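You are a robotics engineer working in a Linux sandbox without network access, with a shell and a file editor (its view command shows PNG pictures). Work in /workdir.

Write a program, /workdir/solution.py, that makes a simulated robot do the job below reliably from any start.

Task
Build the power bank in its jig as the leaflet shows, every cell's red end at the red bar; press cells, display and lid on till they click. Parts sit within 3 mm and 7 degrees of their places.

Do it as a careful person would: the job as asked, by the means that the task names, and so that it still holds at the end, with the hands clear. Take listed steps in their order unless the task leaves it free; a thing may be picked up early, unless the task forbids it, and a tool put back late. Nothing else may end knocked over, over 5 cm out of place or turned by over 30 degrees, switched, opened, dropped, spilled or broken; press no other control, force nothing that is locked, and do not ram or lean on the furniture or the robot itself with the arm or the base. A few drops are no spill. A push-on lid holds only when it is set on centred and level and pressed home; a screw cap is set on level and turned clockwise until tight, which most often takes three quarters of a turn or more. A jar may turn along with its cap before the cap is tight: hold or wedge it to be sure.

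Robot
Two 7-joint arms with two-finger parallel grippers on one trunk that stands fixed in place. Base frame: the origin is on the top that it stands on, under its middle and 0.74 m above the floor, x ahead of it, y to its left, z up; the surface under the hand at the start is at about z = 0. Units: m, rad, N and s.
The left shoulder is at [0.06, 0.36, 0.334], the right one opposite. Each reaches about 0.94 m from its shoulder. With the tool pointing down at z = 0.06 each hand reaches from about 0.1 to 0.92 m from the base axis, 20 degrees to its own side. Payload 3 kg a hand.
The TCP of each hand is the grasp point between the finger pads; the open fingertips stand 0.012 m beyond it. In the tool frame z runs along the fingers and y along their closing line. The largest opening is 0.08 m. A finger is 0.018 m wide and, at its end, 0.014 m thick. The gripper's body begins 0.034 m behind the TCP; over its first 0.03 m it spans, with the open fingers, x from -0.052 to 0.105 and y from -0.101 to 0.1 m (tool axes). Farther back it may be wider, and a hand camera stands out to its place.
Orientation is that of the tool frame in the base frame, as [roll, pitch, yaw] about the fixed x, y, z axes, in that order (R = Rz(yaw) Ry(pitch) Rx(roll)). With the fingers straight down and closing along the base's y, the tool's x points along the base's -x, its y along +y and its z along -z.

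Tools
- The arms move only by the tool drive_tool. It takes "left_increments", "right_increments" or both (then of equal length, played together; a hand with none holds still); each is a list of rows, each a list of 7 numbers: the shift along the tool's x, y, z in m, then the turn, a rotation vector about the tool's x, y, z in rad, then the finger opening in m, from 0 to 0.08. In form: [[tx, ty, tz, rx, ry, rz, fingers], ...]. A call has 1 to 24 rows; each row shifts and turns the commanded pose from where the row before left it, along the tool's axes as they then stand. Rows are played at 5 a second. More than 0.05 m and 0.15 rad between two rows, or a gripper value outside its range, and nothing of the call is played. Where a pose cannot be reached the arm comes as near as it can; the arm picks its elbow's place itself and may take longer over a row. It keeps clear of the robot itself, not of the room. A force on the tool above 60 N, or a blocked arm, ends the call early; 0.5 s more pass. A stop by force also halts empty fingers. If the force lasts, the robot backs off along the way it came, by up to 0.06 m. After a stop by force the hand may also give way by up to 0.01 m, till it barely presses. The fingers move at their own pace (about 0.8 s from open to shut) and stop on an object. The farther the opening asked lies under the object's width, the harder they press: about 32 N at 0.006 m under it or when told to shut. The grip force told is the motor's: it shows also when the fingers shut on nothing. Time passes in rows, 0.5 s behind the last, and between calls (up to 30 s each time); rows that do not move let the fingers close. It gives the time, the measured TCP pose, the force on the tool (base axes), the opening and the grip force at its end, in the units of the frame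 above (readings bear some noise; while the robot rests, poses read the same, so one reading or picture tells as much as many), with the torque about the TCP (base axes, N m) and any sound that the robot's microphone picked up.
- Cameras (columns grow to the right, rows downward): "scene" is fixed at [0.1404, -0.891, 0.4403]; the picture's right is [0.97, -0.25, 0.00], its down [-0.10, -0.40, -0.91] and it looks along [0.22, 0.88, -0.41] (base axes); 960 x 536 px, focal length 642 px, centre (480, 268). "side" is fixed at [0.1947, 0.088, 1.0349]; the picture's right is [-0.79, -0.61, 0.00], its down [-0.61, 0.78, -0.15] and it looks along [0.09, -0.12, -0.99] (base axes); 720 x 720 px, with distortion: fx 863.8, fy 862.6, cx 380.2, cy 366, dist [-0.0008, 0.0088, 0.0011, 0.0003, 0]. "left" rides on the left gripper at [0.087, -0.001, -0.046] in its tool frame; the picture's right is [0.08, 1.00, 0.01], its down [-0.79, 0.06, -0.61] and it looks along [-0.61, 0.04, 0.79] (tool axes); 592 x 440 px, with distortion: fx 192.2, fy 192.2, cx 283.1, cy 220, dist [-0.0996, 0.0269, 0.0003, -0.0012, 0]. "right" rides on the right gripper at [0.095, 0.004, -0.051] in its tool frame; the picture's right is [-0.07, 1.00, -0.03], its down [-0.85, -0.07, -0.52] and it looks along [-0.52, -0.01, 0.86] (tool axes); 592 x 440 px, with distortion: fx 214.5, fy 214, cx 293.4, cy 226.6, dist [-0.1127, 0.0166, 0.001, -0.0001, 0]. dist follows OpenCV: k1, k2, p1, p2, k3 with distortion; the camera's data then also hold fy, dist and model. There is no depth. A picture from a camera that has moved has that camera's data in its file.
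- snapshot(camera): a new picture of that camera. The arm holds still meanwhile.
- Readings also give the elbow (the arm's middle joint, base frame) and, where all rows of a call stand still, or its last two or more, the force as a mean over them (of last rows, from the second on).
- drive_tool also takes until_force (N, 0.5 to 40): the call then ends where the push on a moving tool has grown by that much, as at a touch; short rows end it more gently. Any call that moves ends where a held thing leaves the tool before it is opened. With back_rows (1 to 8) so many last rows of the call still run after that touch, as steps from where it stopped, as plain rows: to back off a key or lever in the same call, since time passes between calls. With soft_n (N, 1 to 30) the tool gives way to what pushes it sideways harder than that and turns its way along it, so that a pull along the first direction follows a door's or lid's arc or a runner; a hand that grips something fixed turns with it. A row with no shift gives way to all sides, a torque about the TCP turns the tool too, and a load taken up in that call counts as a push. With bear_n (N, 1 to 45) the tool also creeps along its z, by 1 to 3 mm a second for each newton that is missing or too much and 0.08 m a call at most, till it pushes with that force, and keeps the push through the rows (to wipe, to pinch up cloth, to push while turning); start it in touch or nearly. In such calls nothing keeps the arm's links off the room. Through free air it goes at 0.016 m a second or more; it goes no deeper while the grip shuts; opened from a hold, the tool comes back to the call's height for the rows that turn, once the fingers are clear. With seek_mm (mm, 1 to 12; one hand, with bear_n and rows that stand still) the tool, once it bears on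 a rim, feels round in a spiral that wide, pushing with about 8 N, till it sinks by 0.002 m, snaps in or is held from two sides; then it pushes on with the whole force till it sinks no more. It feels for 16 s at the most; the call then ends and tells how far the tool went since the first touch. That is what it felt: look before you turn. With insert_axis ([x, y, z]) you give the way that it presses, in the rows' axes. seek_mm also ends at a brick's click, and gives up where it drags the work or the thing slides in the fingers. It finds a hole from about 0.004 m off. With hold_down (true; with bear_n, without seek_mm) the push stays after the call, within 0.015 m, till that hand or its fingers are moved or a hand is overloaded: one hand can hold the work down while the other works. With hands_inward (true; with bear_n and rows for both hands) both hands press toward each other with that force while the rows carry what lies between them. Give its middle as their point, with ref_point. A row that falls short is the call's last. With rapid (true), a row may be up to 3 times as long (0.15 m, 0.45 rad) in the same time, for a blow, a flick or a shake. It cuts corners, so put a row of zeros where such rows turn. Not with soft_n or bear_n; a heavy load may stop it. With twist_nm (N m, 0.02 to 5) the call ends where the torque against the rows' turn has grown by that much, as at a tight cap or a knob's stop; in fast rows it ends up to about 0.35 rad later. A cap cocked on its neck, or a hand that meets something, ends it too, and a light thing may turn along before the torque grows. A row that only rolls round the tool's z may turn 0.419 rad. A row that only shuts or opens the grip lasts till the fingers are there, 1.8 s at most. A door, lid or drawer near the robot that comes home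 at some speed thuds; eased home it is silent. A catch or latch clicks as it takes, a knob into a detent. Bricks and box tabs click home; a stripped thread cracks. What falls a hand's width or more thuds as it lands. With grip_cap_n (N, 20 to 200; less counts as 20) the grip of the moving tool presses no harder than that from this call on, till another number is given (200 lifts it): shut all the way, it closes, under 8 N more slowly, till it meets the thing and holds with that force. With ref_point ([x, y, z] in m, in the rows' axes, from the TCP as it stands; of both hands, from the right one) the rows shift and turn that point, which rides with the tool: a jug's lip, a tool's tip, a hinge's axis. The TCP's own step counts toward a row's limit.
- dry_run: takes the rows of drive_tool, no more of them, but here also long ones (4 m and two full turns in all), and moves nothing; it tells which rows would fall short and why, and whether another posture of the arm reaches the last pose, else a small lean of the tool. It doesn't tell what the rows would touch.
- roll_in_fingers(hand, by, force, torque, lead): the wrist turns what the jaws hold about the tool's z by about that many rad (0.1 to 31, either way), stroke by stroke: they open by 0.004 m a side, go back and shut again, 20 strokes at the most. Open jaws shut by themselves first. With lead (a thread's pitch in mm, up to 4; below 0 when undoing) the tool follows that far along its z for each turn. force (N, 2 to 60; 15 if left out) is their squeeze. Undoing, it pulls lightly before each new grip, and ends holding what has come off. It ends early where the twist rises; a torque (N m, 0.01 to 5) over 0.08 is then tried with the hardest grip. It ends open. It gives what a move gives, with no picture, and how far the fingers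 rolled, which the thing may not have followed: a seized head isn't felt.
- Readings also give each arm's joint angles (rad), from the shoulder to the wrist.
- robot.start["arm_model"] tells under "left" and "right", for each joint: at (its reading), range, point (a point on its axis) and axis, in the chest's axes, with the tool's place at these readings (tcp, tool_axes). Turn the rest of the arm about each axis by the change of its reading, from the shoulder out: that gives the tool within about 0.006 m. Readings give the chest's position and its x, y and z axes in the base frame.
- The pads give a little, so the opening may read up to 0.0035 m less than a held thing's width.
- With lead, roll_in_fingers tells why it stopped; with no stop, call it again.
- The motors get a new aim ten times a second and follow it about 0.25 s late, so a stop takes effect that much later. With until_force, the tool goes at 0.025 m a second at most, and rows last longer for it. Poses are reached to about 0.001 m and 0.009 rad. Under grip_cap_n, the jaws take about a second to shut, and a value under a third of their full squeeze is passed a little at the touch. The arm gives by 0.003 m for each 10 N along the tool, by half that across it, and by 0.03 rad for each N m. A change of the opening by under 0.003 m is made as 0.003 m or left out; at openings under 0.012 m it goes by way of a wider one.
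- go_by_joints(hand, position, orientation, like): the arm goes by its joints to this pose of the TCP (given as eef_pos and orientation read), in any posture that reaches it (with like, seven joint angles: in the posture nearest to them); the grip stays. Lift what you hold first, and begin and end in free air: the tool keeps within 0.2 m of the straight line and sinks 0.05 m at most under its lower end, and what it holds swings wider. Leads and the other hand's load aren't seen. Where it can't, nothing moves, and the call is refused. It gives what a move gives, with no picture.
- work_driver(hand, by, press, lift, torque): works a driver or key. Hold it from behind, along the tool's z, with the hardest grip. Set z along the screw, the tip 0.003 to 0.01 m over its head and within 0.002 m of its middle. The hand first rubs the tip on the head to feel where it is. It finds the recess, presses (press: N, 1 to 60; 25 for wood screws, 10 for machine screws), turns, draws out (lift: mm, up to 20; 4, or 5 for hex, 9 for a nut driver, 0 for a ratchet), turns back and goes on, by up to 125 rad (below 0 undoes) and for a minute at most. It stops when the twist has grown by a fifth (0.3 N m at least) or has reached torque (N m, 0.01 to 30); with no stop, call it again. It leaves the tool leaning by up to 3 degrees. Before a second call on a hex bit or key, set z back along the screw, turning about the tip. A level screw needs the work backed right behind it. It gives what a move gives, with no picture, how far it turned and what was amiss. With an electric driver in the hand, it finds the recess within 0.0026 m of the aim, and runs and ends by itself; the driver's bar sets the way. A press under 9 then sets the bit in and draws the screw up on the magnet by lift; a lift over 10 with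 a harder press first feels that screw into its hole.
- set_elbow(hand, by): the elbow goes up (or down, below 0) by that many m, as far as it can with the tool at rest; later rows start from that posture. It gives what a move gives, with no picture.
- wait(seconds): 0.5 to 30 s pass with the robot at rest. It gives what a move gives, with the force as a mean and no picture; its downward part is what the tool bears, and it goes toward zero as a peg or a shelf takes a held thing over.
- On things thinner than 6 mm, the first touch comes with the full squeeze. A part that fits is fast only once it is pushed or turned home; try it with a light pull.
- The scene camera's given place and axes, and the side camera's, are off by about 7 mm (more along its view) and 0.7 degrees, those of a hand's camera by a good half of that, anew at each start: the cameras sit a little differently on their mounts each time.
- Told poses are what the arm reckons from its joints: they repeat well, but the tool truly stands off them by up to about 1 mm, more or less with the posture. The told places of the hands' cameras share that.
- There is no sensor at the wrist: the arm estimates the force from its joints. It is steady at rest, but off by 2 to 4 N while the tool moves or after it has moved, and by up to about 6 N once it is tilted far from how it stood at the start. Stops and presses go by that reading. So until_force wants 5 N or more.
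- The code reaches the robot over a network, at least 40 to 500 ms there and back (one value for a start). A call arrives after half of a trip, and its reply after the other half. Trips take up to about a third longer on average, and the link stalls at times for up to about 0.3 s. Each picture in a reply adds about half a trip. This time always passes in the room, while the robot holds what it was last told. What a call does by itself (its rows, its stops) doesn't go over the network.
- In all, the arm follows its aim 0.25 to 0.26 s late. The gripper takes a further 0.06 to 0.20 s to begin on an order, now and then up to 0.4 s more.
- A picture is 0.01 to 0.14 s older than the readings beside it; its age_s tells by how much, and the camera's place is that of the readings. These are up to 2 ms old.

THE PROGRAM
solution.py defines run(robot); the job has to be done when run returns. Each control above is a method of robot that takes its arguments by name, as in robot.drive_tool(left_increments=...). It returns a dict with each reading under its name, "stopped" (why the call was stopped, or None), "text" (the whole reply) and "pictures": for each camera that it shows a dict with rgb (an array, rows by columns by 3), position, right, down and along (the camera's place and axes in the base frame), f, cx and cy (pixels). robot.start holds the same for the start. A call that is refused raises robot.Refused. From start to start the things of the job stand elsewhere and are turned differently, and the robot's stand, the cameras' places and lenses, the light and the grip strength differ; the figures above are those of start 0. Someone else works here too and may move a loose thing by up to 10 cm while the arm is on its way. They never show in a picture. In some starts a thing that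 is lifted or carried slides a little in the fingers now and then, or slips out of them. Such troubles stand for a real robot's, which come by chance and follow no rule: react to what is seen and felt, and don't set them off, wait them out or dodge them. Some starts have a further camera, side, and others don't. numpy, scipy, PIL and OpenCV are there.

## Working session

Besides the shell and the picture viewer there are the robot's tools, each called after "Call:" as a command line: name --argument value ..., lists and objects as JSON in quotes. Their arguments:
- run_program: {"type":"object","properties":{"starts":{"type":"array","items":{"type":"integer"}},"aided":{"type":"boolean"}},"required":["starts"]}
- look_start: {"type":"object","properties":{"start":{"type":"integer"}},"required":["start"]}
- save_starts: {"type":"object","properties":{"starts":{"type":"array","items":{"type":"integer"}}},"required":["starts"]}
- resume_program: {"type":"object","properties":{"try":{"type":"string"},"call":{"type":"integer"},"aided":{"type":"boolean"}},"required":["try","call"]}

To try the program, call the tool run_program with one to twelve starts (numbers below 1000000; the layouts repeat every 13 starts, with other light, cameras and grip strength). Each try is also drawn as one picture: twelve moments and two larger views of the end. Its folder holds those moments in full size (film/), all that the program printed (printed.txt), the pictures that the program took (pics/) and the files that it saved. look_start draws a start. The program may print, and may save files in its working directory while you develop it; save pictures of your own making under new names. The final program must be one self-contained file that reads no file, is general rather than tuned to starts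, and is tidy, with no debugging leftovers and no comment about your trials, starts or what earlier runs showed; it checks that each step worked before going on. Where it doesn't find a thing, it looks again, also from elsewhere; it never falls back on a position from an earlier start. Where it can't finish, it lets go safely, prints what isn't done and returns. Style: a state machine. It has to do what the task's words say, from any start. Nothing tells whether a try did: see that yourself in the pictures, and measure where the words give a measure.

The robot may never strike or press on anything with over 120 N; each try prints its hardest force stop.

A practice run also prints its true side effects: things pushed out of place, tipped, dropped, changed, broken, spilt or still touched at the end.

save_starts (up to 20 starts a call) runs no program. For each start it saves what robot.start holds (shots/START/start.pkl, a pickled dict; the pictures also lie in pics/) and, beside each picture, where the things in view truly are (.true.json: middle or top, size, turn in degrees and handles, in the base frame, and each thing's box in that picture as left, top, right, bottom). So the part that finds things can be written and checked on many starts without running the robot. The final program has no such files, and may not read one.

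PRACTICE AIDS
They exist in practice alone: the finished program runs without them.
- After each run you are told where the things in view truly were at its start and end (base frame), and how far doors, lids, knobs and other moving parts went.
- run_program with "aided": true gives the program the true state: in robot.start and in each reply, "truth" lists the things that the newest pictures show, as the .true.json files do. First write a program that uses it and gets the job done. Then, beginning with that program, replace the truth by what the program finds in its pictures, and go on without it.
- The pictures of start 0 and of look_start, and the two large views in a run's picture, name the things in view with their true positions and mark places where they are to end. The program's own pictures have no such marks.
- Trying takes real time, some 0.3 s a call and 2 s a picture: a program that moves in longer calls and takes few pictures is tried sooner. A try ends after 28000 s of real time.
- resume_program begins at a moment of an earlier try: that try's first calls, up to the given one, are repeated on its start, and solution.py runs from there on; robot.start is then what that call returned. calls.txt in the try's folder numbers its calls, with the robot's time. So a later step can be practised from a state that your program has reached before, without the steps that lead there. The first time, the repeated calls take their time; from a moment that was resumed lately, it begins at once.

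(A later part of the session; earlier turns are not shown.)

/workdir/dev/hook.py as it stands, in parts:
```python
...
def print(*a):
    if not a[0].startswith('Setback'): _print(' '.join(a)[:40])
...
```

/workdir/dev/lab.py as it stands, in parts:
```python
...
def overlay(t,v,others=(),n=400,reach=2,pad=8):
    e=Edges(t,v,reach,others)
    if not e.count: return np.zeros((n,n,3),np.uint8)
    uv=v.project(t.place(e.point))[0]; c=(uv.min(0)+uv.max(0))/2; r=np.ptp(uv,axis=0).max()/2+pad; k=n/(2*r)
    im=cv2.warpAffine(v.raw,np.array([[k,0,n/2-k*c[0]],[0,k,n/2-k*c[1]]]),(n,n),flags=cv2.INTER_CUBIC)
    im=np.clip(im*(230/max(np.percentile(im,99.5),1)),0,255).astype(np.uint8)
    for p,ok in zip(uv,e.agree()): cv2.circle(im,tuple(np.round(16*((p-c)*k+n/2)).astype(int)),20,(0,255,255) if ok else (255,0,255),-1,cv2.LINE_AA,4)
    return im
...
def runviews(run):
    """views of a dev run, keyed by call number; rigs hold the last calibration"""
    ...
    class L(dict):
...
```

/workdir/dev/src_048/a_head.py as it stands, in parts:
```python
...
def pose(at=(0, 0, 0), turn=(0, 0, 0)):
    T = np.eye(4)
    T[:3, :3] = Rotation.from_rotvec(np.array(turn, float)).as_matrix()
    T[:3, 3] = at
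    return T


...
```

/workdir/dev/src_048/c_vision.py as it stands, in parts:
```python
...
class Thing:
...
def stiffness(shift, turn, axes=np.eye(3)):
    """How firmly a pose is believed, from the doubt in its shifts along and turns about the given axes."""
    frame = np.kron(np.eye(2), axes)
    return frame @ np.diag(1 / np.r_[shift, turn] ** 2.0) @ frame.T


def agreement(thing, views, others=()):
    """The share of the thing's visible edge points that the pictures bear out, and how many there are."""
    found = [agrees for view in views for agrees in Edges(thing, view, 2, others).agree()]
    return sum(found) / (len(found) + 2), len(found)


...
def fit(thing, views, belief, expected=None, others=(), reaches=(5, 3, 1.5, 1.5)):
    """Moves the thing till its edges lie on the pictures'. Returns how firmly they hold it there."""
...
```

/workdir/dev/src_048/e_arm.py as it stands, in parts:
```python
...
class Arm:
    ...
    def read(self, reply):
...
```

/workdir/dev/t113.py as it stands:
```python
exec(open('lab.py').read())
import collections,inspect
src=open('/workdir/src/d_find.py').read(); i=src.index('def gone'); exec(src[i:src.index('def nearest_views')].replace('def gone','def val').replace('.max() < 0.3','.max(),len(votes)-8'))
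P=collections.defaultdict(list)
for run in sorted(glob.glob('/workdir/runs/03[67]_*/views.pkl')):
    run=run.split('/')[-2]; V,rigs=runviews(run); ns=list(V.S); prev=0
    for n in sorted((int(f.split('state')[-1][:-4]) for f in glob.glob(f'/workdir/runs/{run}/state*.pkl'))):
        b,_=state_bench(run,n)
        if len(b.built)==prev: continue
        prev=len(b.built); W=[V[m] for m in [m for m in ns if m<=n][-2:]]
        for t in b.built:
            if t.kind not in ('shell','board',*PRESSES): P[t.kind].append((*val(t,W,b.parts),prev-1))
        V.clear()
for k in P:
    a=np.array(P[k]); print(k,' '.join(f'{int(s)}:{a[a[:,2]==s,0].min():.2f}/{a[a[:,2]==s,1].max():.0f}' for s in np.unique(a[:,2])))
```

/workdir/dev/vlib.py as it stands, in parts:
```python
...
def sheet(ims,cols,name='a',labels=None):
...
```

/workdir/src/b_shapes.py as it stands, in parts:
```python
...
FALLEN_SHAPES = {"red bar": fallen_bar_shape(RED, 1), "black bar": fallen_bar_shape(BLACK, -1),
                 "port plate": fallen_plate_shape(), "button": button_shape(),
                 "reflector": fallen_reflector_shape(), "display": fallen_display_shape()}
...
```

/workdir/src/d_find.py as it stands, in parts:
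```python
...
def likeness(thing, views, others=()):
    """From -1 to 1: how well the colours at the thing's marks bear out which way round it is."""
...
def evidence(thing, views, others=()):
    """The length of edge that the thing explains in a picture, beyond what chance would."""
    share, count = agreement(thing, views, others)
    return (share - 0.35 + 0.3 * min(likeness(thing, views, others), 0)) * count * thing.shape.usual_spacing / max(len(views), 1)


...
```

Call:
run_program --starts '[190,184,186,187,185]' --aided true

```text
start 190: the program ran to its end; ended at 1926 s after 1326 calls; force stops 0; side effects: none; picture: runs/053_start190/film.png
truly, at the start (base frame, m): power bank shell middle [0.457, -0.075, 0.008], turned -90.0 degrees; red contact bar middle [0.525, 0.123, 0.009], turned -95.0 degrees; black contact bar middle [0.483, 0.127, 0.009], turned -95.0 degrees; power bank board middle [0.383, -0.238, 0.013], turned -95.0 degrees; port plate middle [0.245, -0.24, 0.011], turned -5.0 degrees; cell strap middle [0.303, -0.279, 0.009], turned -95.0 degrees; lamp reflector middle [0.434, -0.415, 0.001], turned -93.0 degrees; power button middle [0.548, -0.295, 0.003], turned -126.0 degrees; round cell middle [0.457, 0.266, 0.005], turned -131.0 degrees; round cell middle [0.409, 0.134, 0.01], turned -95.0 degrees; round cell middle [0.404, 0.079, 0.01], turned -95.0 degrees; round cell middle [0.337, 0.289, 0.005], turned -75.0 degrees; round cell middle [0.123, 0.15, 0.005], turned 18.0 degrees; round cell middle [0.176, 0.073, 0.005], turned 17.0 degrees; power bank lid middle [0.259, -0.412, 0.014], turned -58.0 degrees; leaflet middle [0.643, 0.011, 0.129], turned -94.0 degrees
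truly, at the end (base frame, m): power bank shell middle [0.323, -0.07, 0.016], turned -95.0 degrees; red contact bar middle [0.362, -0.455, 0.005], turned 85.0 degrees; black contact bar middle [0.289, -0.042, 0.015], turned -95.0 degrees; power bank board middle [0.316, -0.139, 0.019], turned -95.0 degrees; port plate middle [0.314, -0.165, 0.017], turned -94.0 degrees; cell strap middle [0.218, -0.093, -0.003], turned -95.0 degrees; lamp reflector middle [0.434, -0.415, 0.001], turned -93.0 degrees; power button middle [0.548, -0.295, 0.003], turned -126.0 degrees; round cell middle [0.457, 0.266, 0.005], turned -131.0 degrees; round cell middle [0.328, -0.009, 0.016], turned -95.0 degrees; round cell middle [0.33, 0.014, 0.016], turned -95.0 degrees; round cell middle [0.337, 0.289, 0.005], turned -75.0 degrees; round cell middle [0.123, 0.15, 0.005], turned 18.0 degrees; round cell middle [0.176, 0.073, 0.005], turned 17.0 degrees; charge display middle [0.239, -0.356, 0.005], turned 144.0 degrees; power bank lid middle [0.093, -0.156, 0.011], turned 2.0 degrees
Not done: red bar, cell, cell, cell, cel

start 184: the program ran to its end; ended at 2712 s after 1475 calls; force stops 0; side effects: none; picture: runs/053_start184/film.png
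truly, at the start (base frame, m): power bank shell middle [0.463, 0.022, 0.008], turned -101.0 degrees; red contact bar middle [0.515, 0.235, 0.009], turned -94.0 degrees; black contact bar middle [0.477, 0.238, 0.009], turned -94.0 degrees; power bank board middle [0.38, -0.129, 0.012], turned -100.0 degrees; port plate middle [0.256, -0.121, 0.011], turned -10.0 degrees; cell strap middle [0.306, -0.16, 0.009], turned -100.0 degrees; lamp reflector middle [0.408, -0.3, 0.002], turned 50.0 degrees; power button middle [0.124, -0.074, 0.003], turned 153.0 degrees; round cell middle [0.321, 0.386, 0.006], turned -108.0 degrees; round cell middle [0.41, 0.243, 0.01], turned -94.0 degrees; round cell middle [0.407, 0.193, 0.01], turned -94.0 degrees; round cell middle [0.159, 0.243, 0.006], turned 33.0 degrees; round cell middle [0.242, 0.22, 0.008], turned -75.0 degrees; round cell middle [0.214, 0.134, 0.006], turned -150.0 degrees; charge display middle [0.551, -0.24, 0.002], turned 17.0 degrees; power bank lid middle [0.318, -0.308, 0.013], turned 62.0 degrees
truly, at the end (base frame, m): power bank shell middle [0.329, 0.036, 0.015], turned -94.0 degrees; red contact bar middle [0.363, 0.056, 0.015], turned 86.0 degrees; black contact bar middle [0.298, 0.061, 0.015], turned -94.0 degrees; power bank board middle [0.325, -0.027, 0.018], turned -94.0 degrees; port plate middle [0.323, -0.05, 0.016], turned -94.0 degrees; cell strap middle [0.331, 0.06, 0.025], turned -93.0 degrees; lamp reflector middle [0.34, -0.038, 0.019], turned 117.0 degrees; power button middle [0.311, -0.016, 0.024], turned 140.0 degrees; round cell middle [0.328, 0.028, 0.015], turned -94.0 degrees; round cell middle [0.333, 0.091, 0.015], turned -94.0 degrees; round cell middle [0.334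, 0.112, 0.015], turned -94.0 degrees; round cell middle [0.327, 0.007, 0.015], turned -94.0 degrees; round cell middle [0.33, 0.049, 0.015], turned -94.0 degrees; round cell middle [0.331, 0.07, 0.015], turned -94.0 degrees; charge display middle [0.334, -0.017, 0.02], turned 87.0 degrees; power bank lid middle [0.329, 0.036, 0.03], turned -94.0 degrees

start 186: the program ran to its end; ended at 1236 s after 936 calls; force stops 0; side effects: none; picture: runs/053_start186/film.png
truly, at the start (base frame, m): power bank shell middle [0.461, -0.002, 0.002], turned -88.0 degrees; red contact bar middle [0.491, 0.217, 0.003], turned -91.0 degrees; black contact bar middle [0.449, 0.218, 0.003], turned -91.0 degrees; power bank board middle [0.375, -0.154, 0.007], turned -91.0 degrees; port plate middle [0.238, -0.165, 0.005], turned -1.0 degrees; cell strap middle [0.298, -0.2, 0.003], turned -91.0 degrees; lamp reflector middle [0.218, -0.211, 0.0], turned -79.0 degrees; power button middle [0.23, 0.073, -0.003], turned 102.0 degrees; round cell middle [0.427, 0.36, 0.0], turned -126.0 degrees; round cell middle [0.375, 0.22, 0.004], turned -91.0 degrees; round cell middle [0.374, 0.165, 0.004], turned -91.0 degrees; round cell middle [0.277, 0.347, -0.001], turned -131.0 degrees; round cell middle [0.27, 0.221, 0.004], turned -91.0 degrees; round cell middle [0.269, 0.167, 0.004], turned -91.0 degrees; charge display middle [0.144, -0.16, -0.005], turned 96.0 degrees; power bank lid middle [0.387, -0.333, 0.008], turned 14.0 degrees
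truly, at the end (base frame, m): power bank shell middle [0.302, 0.01, 0.011], turned -91.0 degrees; red contact bar middle [0.339, 0.034, 0.01], turned -91.0 degrees; black contact bar middle [0.267, 0.036, 0.01], turned -91.0 degrees; power bank board middle [0.301, -0.06, 0.013], turned -91.0 degrees; port plate middle [0.301, -0.085, 0.011], turned -91.0 degrees; cell strap middle [0.303, 0.035, 0.021], turned -91.0 degrees; lamp reflector middle [0.318, -0.071, 0.015], turned -81.0 degrees; power button middle [0.285, -0.048, 0.02], turned 143.0 degrees; round cell middle [0.303, 0.071, 0.01], turned -91.0 degrees; round cell middle [0.303, 0.047, 0.01], turned -91.0 degrees; round cell middle [0.304, 0.094, 0.01], turned -91.0 degrees; round cell middle [0.302, -0.023, 0.01], turned -90.0 degrees; round cell middle [0.302, 0.0, 0.01], turned -91.0 degrees; round cell middle [0.303, 0.024, 0.01], turned -91.0 degrees; charge display middle [0.309, -0.049, 0.015], turned 90.0 degrees; power bank lid middle [0.302, 0.01, 0.026], turned -91.0 degrees

start 187: the program ran to its end; ended at 2187 s after 1540 calls; force stops 0; side effects: none; picture: runs/053_start187/film.png
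truly, at the start (base frame, m): power bank shell middle [0.447, 0.035, 0.003], turned -90.0 degrees; red contact bar middle [0.463, 0.232, 0.004], turned -89.0 degrees; black contact bar middle [0.425, 0.232, 0.004], turned -89.0 degrees; power bank board middle [0.369, -0.146, 0.008], turned -89.0 degrees; port plate middle [0.245, -0.16, 0.006], turned 1.0 degrees; cell strap middle [0.301, -0.19, 0.004], turned -89.0 degrees; lamp reflector middle [0.147, -0.118, -0.003], turned 91.0 degrees; power button middle [0.213, -0.077, -0.001], turned 84.0 degrees; round cell middle [0.318, 0.368, 0.001], turned 147.0 degrees; round cell middle [0.358, 0.231, 0.005], turned -89.0 degrees; round cell middle [0.338, 0.141, 0.003], turned -115.0 degrees; round cell middle [0.175, 0.256, 0.001], turned -120.0 degrees; round cell middle [0.066, 0.14, 0.001], turned -91.0 degrees; round cell middle [0.164, 0.041, 0.001], turned 68.0 degrees; charge display middle [0.368, -0.072, -0.003], turned -166.0 degrees; power bank lid middle [0.395, -0.324, 0.008], turned 145.0 degrees
truly, at the end (base frame, m): power bank shell middle [0.293, 0.02, 0.011], turned -89.0 degrees; red contact bar middle [0.325, 0.042, 0.01], turned 91.0 degrees; black contact bar middle [0.26, 0.043, 0.01], turned -89.0 degrees; power bank board middle [0.294, -0.044, 0.013], turned -91.0 degrees; port plate middle [0.294, -0.066, 0.012], turned -89.0 degrees; cell strap middle [0.293, 0.044, 0.02], turned -89.0 degrees; lamp reflector middle [0.31, -0.054, 0.015], turned 141.0 degrees; power button middle [0.279, -0.034, 0.019], turned 119.0 degrees; round cell middle [0.293, 0.011, 0.01], turned -89.0 degrees; round cell middle [0.292, 0.075, 0.011], turned -89.0 degrees; round cell middle [0.291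, 0.096, 0.01], turned -89.0 degrees; round cell middle [0.293, -0.01, 0.011], turned -88.0 degrees; round cell middle [0.292, 0.033, 0.011], turned -89.0 degrees; round cell middle [0.292, 0.054, 0.01], turned -90.0 degrees; charge display middle [0.301, -0.034, 0.015], turned -90.0 degrees; power bank lid middle [0.293, 0.02, 0.025], turned -89.0 degrees

start 185: the program ran to its end; ended at 871 s after 781 calls; force stops 0; side effects: none; picture: runs/053_start185/film.png
truly, at the start (base frame, m): power bank shell middle [0.495, -0.02, 0.005], turned -89.0 degrees; red contact bar middle [0.504, 0.192, 0.006], turned -88.0 degrees; black contact bar middle [0.465, 0.19, 0.006], turned -88.0 degrees; power bank board middle [0.416, -0.187, 0.009], turned -88.0 degrees; port plate middle [0.288, -0.205, 0.008], turned 2.0 degrees; cell strap middle [0.346, -0.235, 0.006], turned -88.0 degrees; lamp reflector middle [0.204, -0.22, -0.001], turned 176.0 degrees; power button middle [0.346, -0.39, 0.0], turned -94.0 degrees; round cell middle [0.393, 0.24, 0.007], turned -88.0 degrees; round cell middle [0.395, 0.188, 0.007], turned -88.0 degrees; round cell middle [0.531, 0.124, 0.006], turned 161.0 degrees; round cell middle [0.2, 0.267, 0.003], turned 152.0 degrees; round cell middle [0.134, 0.081, 0.003], turned 13.0 degrees; round cell middle [0.324, 0.11, 0.007], turned 90.0 degrees; charge display middle [0.411, -0.145, 0.0], turned -85.0 degrees; power bank lid middle [0.499, -0.229, 0.019], turned -88.0 degrees
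truly, at the end (base frame, m): power bank shell middle [0.335, -0.025, 0.013], turned -88.0 degrees; red contact bar middle [0.368, 0.0, 0.012], turned -87.0 degrees; black contact bar middle [0.3, -0.002, 0.012], turned -88.0 degrees; power bank board middle [0.338, -0.09, 0.015], turned -86.0 degrees; port plate middle [0.243, -0.114, 0.004], turned -88.0 degrees; cell strap middle [0.334, 0.0, 0.023], turned -87.0 degrees; lamp reflector middle [0.355, -0.1, 0.017], turned -102.0 degrees; power button middle [0.321, -0.08, 0.022], turned 29.0 degrees; round cell middle [0.333, 0.033, 0.012], turned -87.0 degrees; round cell middle [0.332, 0.055, 0.012], turned -87.0 degrees; round cell middle [0.335, -0.033, 0.012], turned -88.0 degrees; round cell middle [0.336, -0.055, 0.012], turned -88.0 degrees; round cell middle [0.334, 0.011, 0.012], turned -89.0 degrees; round cell middle [0.335, -0.011, 0.012], turned -88.0 degrees; charge display middle [0.345, -0.079, 0.017], turned -86.0 degrees; power bank lid middle [0.335, -0.025, 0.028], turned -87.0 degrees
```

```bash
cd /workdir; for s in 190 184 186 187 185; do echo "#### $s"; grep -E "PLAN|SABOTAGE|!!|letgo" runs/053_start$s/log.txt | cut -c1-105 | uniq | head -42; done
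```

```text
#### 190
PLAN {'bars': 3, 'from': 6, 'reflector': 1}
    letgo grip 65 tips over bar 1.10 gap-open 0.05
    SABOTAGE sink
  !! review [408] the red bar has come out of its seat
  !! approach [480] the red bar is the other way round
  !! approach [492] the red bar isn't where it was
  !! approach [539] the red bar isn't where it was
  !! grasp [577] the red bar has something beside it that the fingers met
  !! approach [636] the red bar isn't where it was
  !! approach [707] the red bar isn't where it was
  !! grasp [795] the fingers didn't close on the red bar
  !! search_widely [1124] no red bar is in sight
  !! approach [1184] the red bar is the other way round
  !! approach [1207] the red bar isn't where it was
  !! check [1297] the red bar is the other way round
#### 184
PLAN {'bars': 3, 'from': 6, 'reflector': 1}
    letgo grip 65 tips over bar 2.07 gap-open -0.39
    SABOTAGE sink
  !! review [434] the red bar has come out of its seat
  !! grasp [477] the fingers didn't close on the red bar
  !! grasp [523] the fingers didn't close on the red bar
  !! grasp [581] the fingers didn't close on the red bar
  !! grasp [623] the fingers didn't close on the red bar
  !! search_widely [778] no red bar is in sight
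  !! approach [836] the red bar isn't where it was
  !! grasp [911] the red bar has something beside it that the fingers met
  !! grasp [951] the red bar has something beside it that the fingers met
  !! grasp [990] the red bar has something beside it that the fingers met
    letgo grip 65 tips over bar 0.86 gap-open -0.09
    letgo grip 18 tips over bar -1.24 gap-open -0.38
    letgo grip 65 tips over bar 1.23 gap-open -0.09
    SABOTAGE took reflector
#### 186
PLAN {'bars': 3, 'from': 6, 'reflector': 1}
    letgo grip 65 tips over bar 0.94 gap-open -0.14
    SABOTAGE sink
    letgo grip 65 tips over bar 1.34 gap-open -0.14
    letgo grip 18 tips over bar 0.03 gap-open 0.52
    SABOTAGE took reflector
  !! review [731] the reflector has come out of its seat
#### 187
PLAN {'bars': 3, 'from': 7, 'reflector': 1}
    letgo grip 65 tips over bar 1.47 gap-open -0.01
    letgo grip 65 tips over bar 1.27 gap-open -0.01
    SABOTAGE sink
  !! review [463] the red bar has come out of its seat
  !! bring [550] the right arm was stopped: out of reach
  !! grasp [659] the fingers didn't close on the red bar
  !! approach [752] the red bar isn't where it was
  !! search_widely [812] no red bar is in sight
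    letgo grip 65 tips over bar 1.79 gap-open -0.01
    letgo grip 18 tips over bar -2.33 gap-open 0.00
    letgo grip 18 tips over bar 0.61 gap-open 0.00
    SABOTAGE took reflector
  !! review [1251] the reflector has come out of its seat
  !! search_widely [1397] no reflector is in sight
#### 185
PLAN {'bars': 3, 'from': 7, 'port plate': 1}
    letgo grip 65 tips over bar 1.26 gap-open -0.33
    letgo grip 65 tips over bar 0.86 gap-open -0.33
    SABOTAGE sink
    letgo grip 18 tips over bar -2.25 gap-open -0.55
    SABOTAGE sink
    SABOTAGE took port plate
```

```bash
cd /workdir/dev; sed -e "s#03\[67\]_\*#053_*#" -e "s/,prev-1))/,prev-1,int(run[-3:])))/" -e '/^for k in P/,$d' t113.py > t114.py; cat >> t114.py <<'E'
for k in ('port plate','black bar'):
    a=np.array(P[k])
    for r in np.unique(a[:,3]): print(k,int(r),' '.join(f'{x[0]:.2f}/{x[1]:.0f}' for x in a[a[:,3]==r]))
E
python t114.py; awk '/review \[434\]/{c=1} c' ../runs/053_start184/log.txt | grep -vE "home|unwind|dry|== step|-> next" | cut -c1-175 | head -34
```

```text
port plate 184 0.93/162 0.99/18 0.99/36 0.97/123 0.99/147 0.97/162 1.00/162 0.98/52 0.89/162 0.92/162 0.97/162 1.00/0
port plate 185 0.92/162 1.00/27 1.00/36 1.00/57 1.00/126 1.00/153 1.00/162 0.59/162 0.48/162 0.47/162 0.56/162 1.00/0
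port plate 186 0.95/162 1.00/0 1.00/0 1.00/25 1.00/63 1.00/126 0.92/162 0.97/85 0.91/162 0.87/162 0.99/162 1.00/0
port plate 187 0.88/162 1.00/0 1.00/0 1.00/0 1.00/0 0.95/136 0.99/162 1.00/0 0.95/162 0.90/162 0.83/162 1.00/0
port plate 190 0.91/162 1.00/0
black bar 184 0.77/162 0.90/126 0.78/162 0.72/162 0.72/162 0.89/160 0.75/152 0.76/151 0.74/146 0.82/153 0.80/149 0.79/114 0.79/127 1.00/0
black bar 185 0.71/162 0.86/126 0.71/162 0.70/162 0.68/162 0.80/157 0.65/157 0.79/157 0.89/134 0.87/54 0.88/138 0.78/142 0.98/9 1.00/0
black bar 186 0.88/162 0.90/117 0.85/135 0.76/162 0.84/162 0.81/157 0.83/152 0.80/152 0.89/160 0.84/152 0.81/116 0.84/118 0.84/102 1.00/0
black bar 187 0.65/162 0.91/126 0.73/162 0.67/162 0.70/162 0.77/155 0.75/157 0.68/156 0.77/133 0.76/155 0.81/142 0.69/94 0.79/106 1.00/0
black bar 190 0.66/162 0.89/117 0.59/162 0.59/162
  !! review [434] the red bar has come out of its seat
    stray red bar [439] within 190: [398.24  53.22   4.93] tilt 42 share 0.60 TRUE [397.  53.  -2.] 90 36s
    stray red bar [451] within 25: [393.95  58.33   3.9 ] tilt 30 share 0.49 TRUE [397.  53.  -2.] 90 24s
  make_room -> approach
    sight [466, 469] [  1.31  -1.32   1.44 -10.3    0.     0.  ] [0.19 0.  ] foot 0.00
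    sight [466, 469, 472] [ 0.07  2.06 -0.58  8.58 -0.01 -0.02] [0.42 0.84 0.41] foot 0.00
    sides approach red bar [ 0.5   0.96  0.43 -0.96]
  approach left grip 2 at -36 cost 6.1 drop 0.0 [397.  25.  19.] [ 0.03  0.37 -1.65] [ 0.   -0.   -0.95]
    [475] feel [-0.24 -0.24  0.28] z 19.16 F [ 2.1 -0.7 -0.1] gap 13.60
  !! grasp [477] the fingers didn't close on the red bar
    stray red bar [484] within 190: [396.22  53.43  -1.59] tilt 73 share 0.82 TRUE [397.  53.  -2.] 90 28s
    stray red bar [496] within 25: [394.14  60.87   3.21] tilt 28 share 0.51 TRUE [397.  53.  -2.] 90 25s
  make_room -> approach
    sight [511, 514] [-0.53 -0.53  1.85 -9.1  -0.01 -0.03] [0.86 0.82] foot 0.00
    sight [511, 514, 517] [ 0.07  1.21 -0.08  4.67 -0.01 -0.02] [0.86 0.51 0.36] foot 0.24
    sides approach red bar [ 0.52  0.96  0.39 -0.96]
  approach right grip 2 at -36 cost 6.3 drop 0.0 [396.  26.  20.] [0.02 0.3  1.49] [ 0.   -0.    2.19]
    [521] feel [ 0.11  0.14 -0.67] z 19.09 F [-0.3  0.1  0.1] gap 14.00
  !! grasp [523] the fingers didn't close on the red bar
    stray red bar [532] within 190: [399.47  53.3    5.86] tilt 150 share 0.58 TRUE [397.  53.  -2.] 90 32s
    stray red bar [544] within 25: None None TRUE [397.  53.  -2.] 90 20s
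    stray red bar [532] within 190: [399.47  53.29   5.86] tilt 30 share 0.61 TRUE [397.  53.  -2.] 90 24s
    stray red bar [556] within 25: [393.76  54.5    4.06] tilt 30 share 0.51 TRUE [397.  53.  -2.] 90 17s
  make_room -> approach
    sight [571, 574] [ 4.99 -1.22  1.22 -8.71  0.    0.01] [0.52 0.29] foot 0.00
    sight [571, 574, 577] [ 0.09  1.93 -0.6   8.21 -0.01 -0.01] [0.42 0.48 0.41] foot 0.00
    sides approach red bar [ 0.44  0.96  0.31 -0.96]
  approach left grip 2 at -36 cost 6.1 drop 0.0 [398.  25.  19.] [ 0.03  0.39 -1.65] [ 0.   -0.   -0.95]
    [579] feel [ 0.26  0.03 -0.33] z 18.35 F [ 4.2 -1.2  0.5] gap 14.00
  !! grasp [581] the fingers didn't close on the red bar
    stray red bar [588] within 190: [399.43  53.4    5.53] tilt 30 share 0.59 TRUE [397.  53.  -2.] 90 34s
    stray red bar [600] within 25: [400.35  53.49   3.27] tilt 23 share 0.55 TRUE [397.  53.  -2.] 90 22s
    sight [613, 616] [-5.27 -0.93  2.12 -6.86 -0.   -0.01] [0.02 0.02] foot 0.00
    sight [613, 616, 619] [ 0.    1.53 -0.33  6.02 -0.   -0.  ] [0.18 0.59 0.3 ] foot 0.00
```

```bash
cd /workdir/dev; awk '/review \[408\]/{c=1} c' ../runs/053_start190/log.txt | grep -E "stray|approach|!!|take|verdict|sides|lay|drag|grasp" | cut -c1-165 | head -64
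```

```text
  !! review [408] the red bar has come out of its seat
    stray red bar [413] within 190: None None TRUE [410. -50.  -3.] 90 11s
    sides approach red bar [ 0.59 -0.96  0.59  0.96]
  !! approach [480] the red bar is the other way round
  make_room -> approach
  !! approach [492] the red bar isn't where it was
    stray red bar [497] within 190: [ 307.5  -281.31   17.66] tilt 77 share 0.89 TRUE [410. -50.  -3.] 90 28s
    stray red bar [509] within 25: [ 300.83 -290.79    4.16] tilt 128 share 0.64 TRUE [410. -50.  -3.] 90 21s
  make_room -> approach
  !! approach [539] the red bar isn't where it was
    stray red bar [544] within 190: [ 300.97 -291.17    3.93] tilt 129 share 0.63 TRUE [410. -50.  -3.] 90 18s
    stray red bar [556] within 25: [ 301.68 -291.42    6.17] tilt 116 share 0.67 TRUE [410. -50.  -3.] 90 19s
  make_room -> approach
  approach right grip 16 at 0 cost 6.3 drop 1.2 [ 302. -289.   13.] [-0.49  0.12  1.51] [-0.41 -0.29  2.18]
  !! grasp [577] the red bar has something beside it that the fingers met
    stray red bar [582] within 190: [ 299.87 -263.34    0.61] tilt 20 share 0.79 TRUE [410. -50.  -3.] 90 21s
    stray red bar [594] within 25: [ 298.29 -292.25    1.79] tilt 30 share 0.66 TRUE [410. -50.  -3.] 90 20s
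  make_room -> approach
  approach left grip 18 at 20 cost 3.6 drop 1.1 [ 305. -258.   19.] [-0.    0.   -1.66] [ 0.   -0.   -1.66]
  grasp gap-width -0.98 hold [ 20.85  -0.   -11.54   0.     0.25 180.  ]
  lay_aside -> next_step
  make_room -> approach
  !! approach [636] the red bar isn't where it was
    stray red bar [643] within 190: None None TRUE [410. -50.  -3.] 90 12s
  !! approach [707] the red bar isn't where it was
    stray red bar [714] within 190: None None TRUE [410. -50.  -3.] 90 18s
    sides approach red bar [0.44 0.   0.36 0.  ]
  approach right grip 2 at 0 cost 0.0 drop 0.0 [403. -53.  28.] [-0.   -0.    1.51] [-0.    0.    1.49]
  !! grasp [795] the fingers didn't close on the red bar
    stray red bar [802] within 190: None None TRUE [410. -50.  -3.] 90 33s
    stray red bar [814] within inf: None None TRUE [410. -50.  -3.] 90 35s
  make_room -> approach
  approach right grip 0 at -0 cost 6.0 drop 0.0 [ 261. -412.   46.] [0.  0.5 0. ] [0.  0.5 0. ]
  drag -> next_step
    stray lid [872] within 190: [ 281.04 -413.24   12.94] tilt 0 share 0.77 TRUE [ 281. -414.   14.] 2 5s
    stray lid [884] within 25: [ 280.95 -413.1    12.84] tilt 0 share 0.71 TRUE [ 281. -414.   14.] 2 5s
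  make_room -> approach
  approach right grip 0 at -0 cost 4.6 drop 0.0 [ 282. -413.   45.] [-0.    0.35  0.  ] [-0.    0.35 -0.  ]
  drag -> next_step
    stray lid [954] within 190: [ 302.49 -413.62   13.03] tilt 0 share 0.77 TRUE [ 302. -414.   14.] 2 5s
    stray lid [966] within 25: [ 302.28 -413.38   13.07] tilt 0 share 0.69 TRUE [ 302. -414.   14.] 2 7s
  make_room -> approach
    sides approach lid [0.71 0.   0.44 0.  ]
  approach right grip 14 at 0 cost 26.2 drop 0.0 [ 321. -393.   28.] [ 0.31  0.39 -0.67] [-0.01  0.5   0.02]
  grasp gap-width -0.33 hold [ 12.94  -0.   -27.79  -0.   -28.84  -0.  ]
  lay_aside -> next_step
    stray red bar [1059] within 190: [ 259.71 -575.24    3.76] tilt 13 share 0.50 TRUE [410. -50.  -3.] 90 14s
    stray red bar [1071] within 25: None None TRUE [410. -50.  -3.] 90 1s
    stray red bar [1059] within 190: None None TRUE [410. -50.  -3.] 90 14s
    stray red bar [1083] within inf: None None TRUE [410. -50.  -3.] 90 31s
  !! search_widely [1124] no red bar is in sight
    sides approach red bar [ 0.66 -0.96  0.67  0.96]
  !! approach [1184] the red bar is the other way round
  make_room -> approach
  !! approach [1207] the red bar isn't where it was
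    stray red bar [1212] within 190: [410.54 -49.95  -2.49] tilt 90 share 0.84 TRUE [410. -50.  -3.] 90 37s
    stray red bar [1224] within 25: [409.79 -49.68  -3.29] tilt 90 share 0.49 TRUE [410. -50.  -3.] 90 37s
  approach right grip 17 at -45 cost 4.9 drop 0.0 [408. -98.  10.] [-0.    0.    1.51] [ 0.79 -0.    0.  ]
  grasp gap-width -1.43 hold [ 47.15  -9.02 -11.06 -90.     0.24  -0.  ]
    take left grip 2 at 36 cost 2.8 [418.92  16.4  143.58  -0.79   0.     0.     0.01]
    taken [-0.32 -0.   -0.17  0.   -0.1   0.  ] gap 1.3 [-0.9  1.2  2. ]
    verdict True [ 0.85 -0.25] felt True share 0.88
    sides check red bar [ 0.88 -0.16  0.92  0.14]
  !! check [1297] the red bar is the other way round
```

```bash
cd /workdir/dev; sed -n '/^def evidence/,$p' ../src/d_find.py; cat > t115.py <<'E'
exec(open('lab.py').read())
ims=[];L=[]
for run,n0,c,yaw in (('053_start184',451,(397,53,-2),-94),('053_start190',1224,(410,-50,-3),-95),('053_start190',413,(410,-50,-3),-95)):
    V,_=runviews(run); W=[V[n] for n in V.S if n>=n0][:4] if 0 else [V[n] for n in [n for n in V.S if n>=n0][:4]]; sc=W[0].things[0].scale; O=W[0].things
    x=next(x for x in W[0].s['truth'] if 'red contact' in x['name']); print(x['centre'],x['yaw'])
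    t=Thing('red bar',pose(c,np.radians(x['yaw'])*Z)@pose(turn=np.pi/2*X)@pose(-sc*8.5*Z),sc,FALLEN_SHAPES['red bar'])
    fit(t,W,stiffness((1,1,.3),(.001,.001,.03)),others=O,reaches=(3,2,1.5)); print(t.middle,agreement(t,W,O),likeness(t,W,O),evidence(t,W,O))
    for v in W: ims.append(overlay(t,v,O)); L.append(f'{v.n} {agreement(t,[v],O)[0]:.2f}')
sheet(ims,4,labels=L)
E
python t115.py
```

```text
def evidence(thing, views, others=()):
    """The length of edge that the thing explains in a picture, beyond what chance would."""
    share, count = agreement(thing, views, others)
    return (share - 0.35 + 0.3 * min(likeness(thing, views, others), 0)) * count * thing.shape.usual_spacing / max(len(views), 1)


def right_way_round(thing, views, others=(), tilt=1e-4):
    """Of the thing and its half turns, which have the same outline, the one that explains the most."""
    ways = [thing] + [thing.turned(np.pi * axis) for axis in ((X, Y, Z) if thing.fallen else (Z,))]
    for way in ways:
        fit(way, views, stiffness((2, 2, 2), (tilt, tilt, 0.1)), others=others, reaches=(2, 1.5, 1.5))
    return max(ways, key=lambda way: evidence(way, views, others) * (1.03 if way is thing else 1))


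def ends_mistaken(part, views):
    """Whether a round part is the other way up than thought. The button has a dark socket, the reflector a cream lens."""
    votes = 0
    for view, out in itertools.product(views, (1, -1)):
        points = part.place(np.insert(np.r_[circle(1.2), circle(3.9)], 2, part.shape.high[2] * (out > 0), axis=1))
        pixels, shows = view.project(points)
        if shows.all() and unit(part.local(view.eye))[2] * out > 0.35 and not view.behind_gripper(points).any():
            middle, ring = view.colours(pixels[None]).reshape(2, -1, 3)
            red, _, blue = np.median(ring, axis=0)
            if part.kind == "button":
                votes += out * np.sign(0.89 * red - np.percentile(middle[:, 0], 25))
            else:
                votes += out * (-3 if 0.7 * red < blue < 0.895 * red else 1)
    return votes > 0


def sides_mistaken(part, views, others):
    """Whether a part with a symmetrical outline is half a turn round from how it was thought to stand."""
    ways = [part.at(part.pose), part.turned(np.pi * Z)]
    for way in ways:
        fit(way, views, stiffness((2, 2, 2), (1e-4, 1e-4, 0.1)), others=others, reaches=(2, 1.5, 1.5))
    as_thought, turned = (agreement(way, views, others)[0] + 0.5 * likeness(way, views, others) for way in ways)
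    return turned > as_thought + 0.15


def guesses_at(last, plans, within):
    """Rough places of a lost part on each of its faces, by plans at several heights. Shadows pass for dark parts."""
    yield last
    count = 8 if PATTERNS[last.kind][0][0][0] == BLACK else 4
    for fall in (0 * X, *FALLS.get(last.kind, ())):
        rest = pose(turn=fall * np.pi / 2) @ pose(-last.scale * last.shape.middle)
        model = Thing(last.kind, rest, last.scale, FALLEN_SHAPES.get(last.kind))
        pattern, yaws = pattern_of(model) if np.abs(fall).max() > 0.5 else PATTERNS[last.kind]
        matches = [match for plan in plans for match in itertools.islice(plan.matches(pattern, last.scale, yaws, 0.15), 60)]
        taken = []
        for at, yaw, _ in sorted(matches, key=lambda match: -match[2]):
            apart = all(np.linalg.norm((at - old) * (1, 1, 0.4)) > 10 for old in taken)
            if apart and len(taken) < count and np.linalg.norm((at - last.middle)[:2]) < within:
                taken.append(at)
                for way in (0, np.pi):
                    placed = pose(at - model.corners()[:, 2].max() / 2 * Z, (yaw + way) * Z) @ rest
                    for shape in {model.shape, model.shape if fall.any() else SHAPES[last.kind]}:
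                        yield Thing(last.kind, placed, last.scale, shape)


def strays(last, plans, within, others=()):
    """Where and how a lost part may lie now. A bar's long edges look alike, so it is taken to have kept its heading."""
    for guess, tilt in itertools.product(guesses_at(last, plans, within), (1e-4, 0.2)):
        thing, views = guess.at(guess.pose), nearest_views(plans[0].views, guess.middle, 5)
        if tilt > 0.1:
            shake(thing, views, others)
        else:
            slide(thing, views, lattice((4.5, 3), (4.5, 3), (8, 4), (0, 0), (0, 0), (2 / thing.radius, 1)), others)
        fit(thing, views, stiffness((4, 4, 4), (tilt, tilt, 0.2)), others=others, reaches=(3, 2, 1.5))
        if len(views) > 1 and agreement(thing, views, others)[0] > 0.3:
            slide_lengthwise(thing, views, others)
            thing = right_way_round(thing, views, others, tilt)
            end_for_end = "bar" in last.kind and not thing.upright and thing.pose[:3, 0] @ last.pose[:3, 0] < 0
            yield thing.turned(np.pi * Y) if end_for_end else thing
[0.397, 0.053, -0.002] -95.0
[396.73  53.44  -2.13] (np.float64(0.7453083109919572), 371) 0.9908256880733946 109.99453753351209
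[0.41, -0.05, -0.003] -93.0
[409.66 -50.35  -3.2 ] (np.float64(0.8783783783783784), 368) -0.9908256880733946 63.792065459955374
[0.41, -0.05, -0.003] -93.0
[410.06 -50.42  -3.26] (np.float64(0.8407310704960835), 381) -0.9895880974341775 55.393963741711005
```

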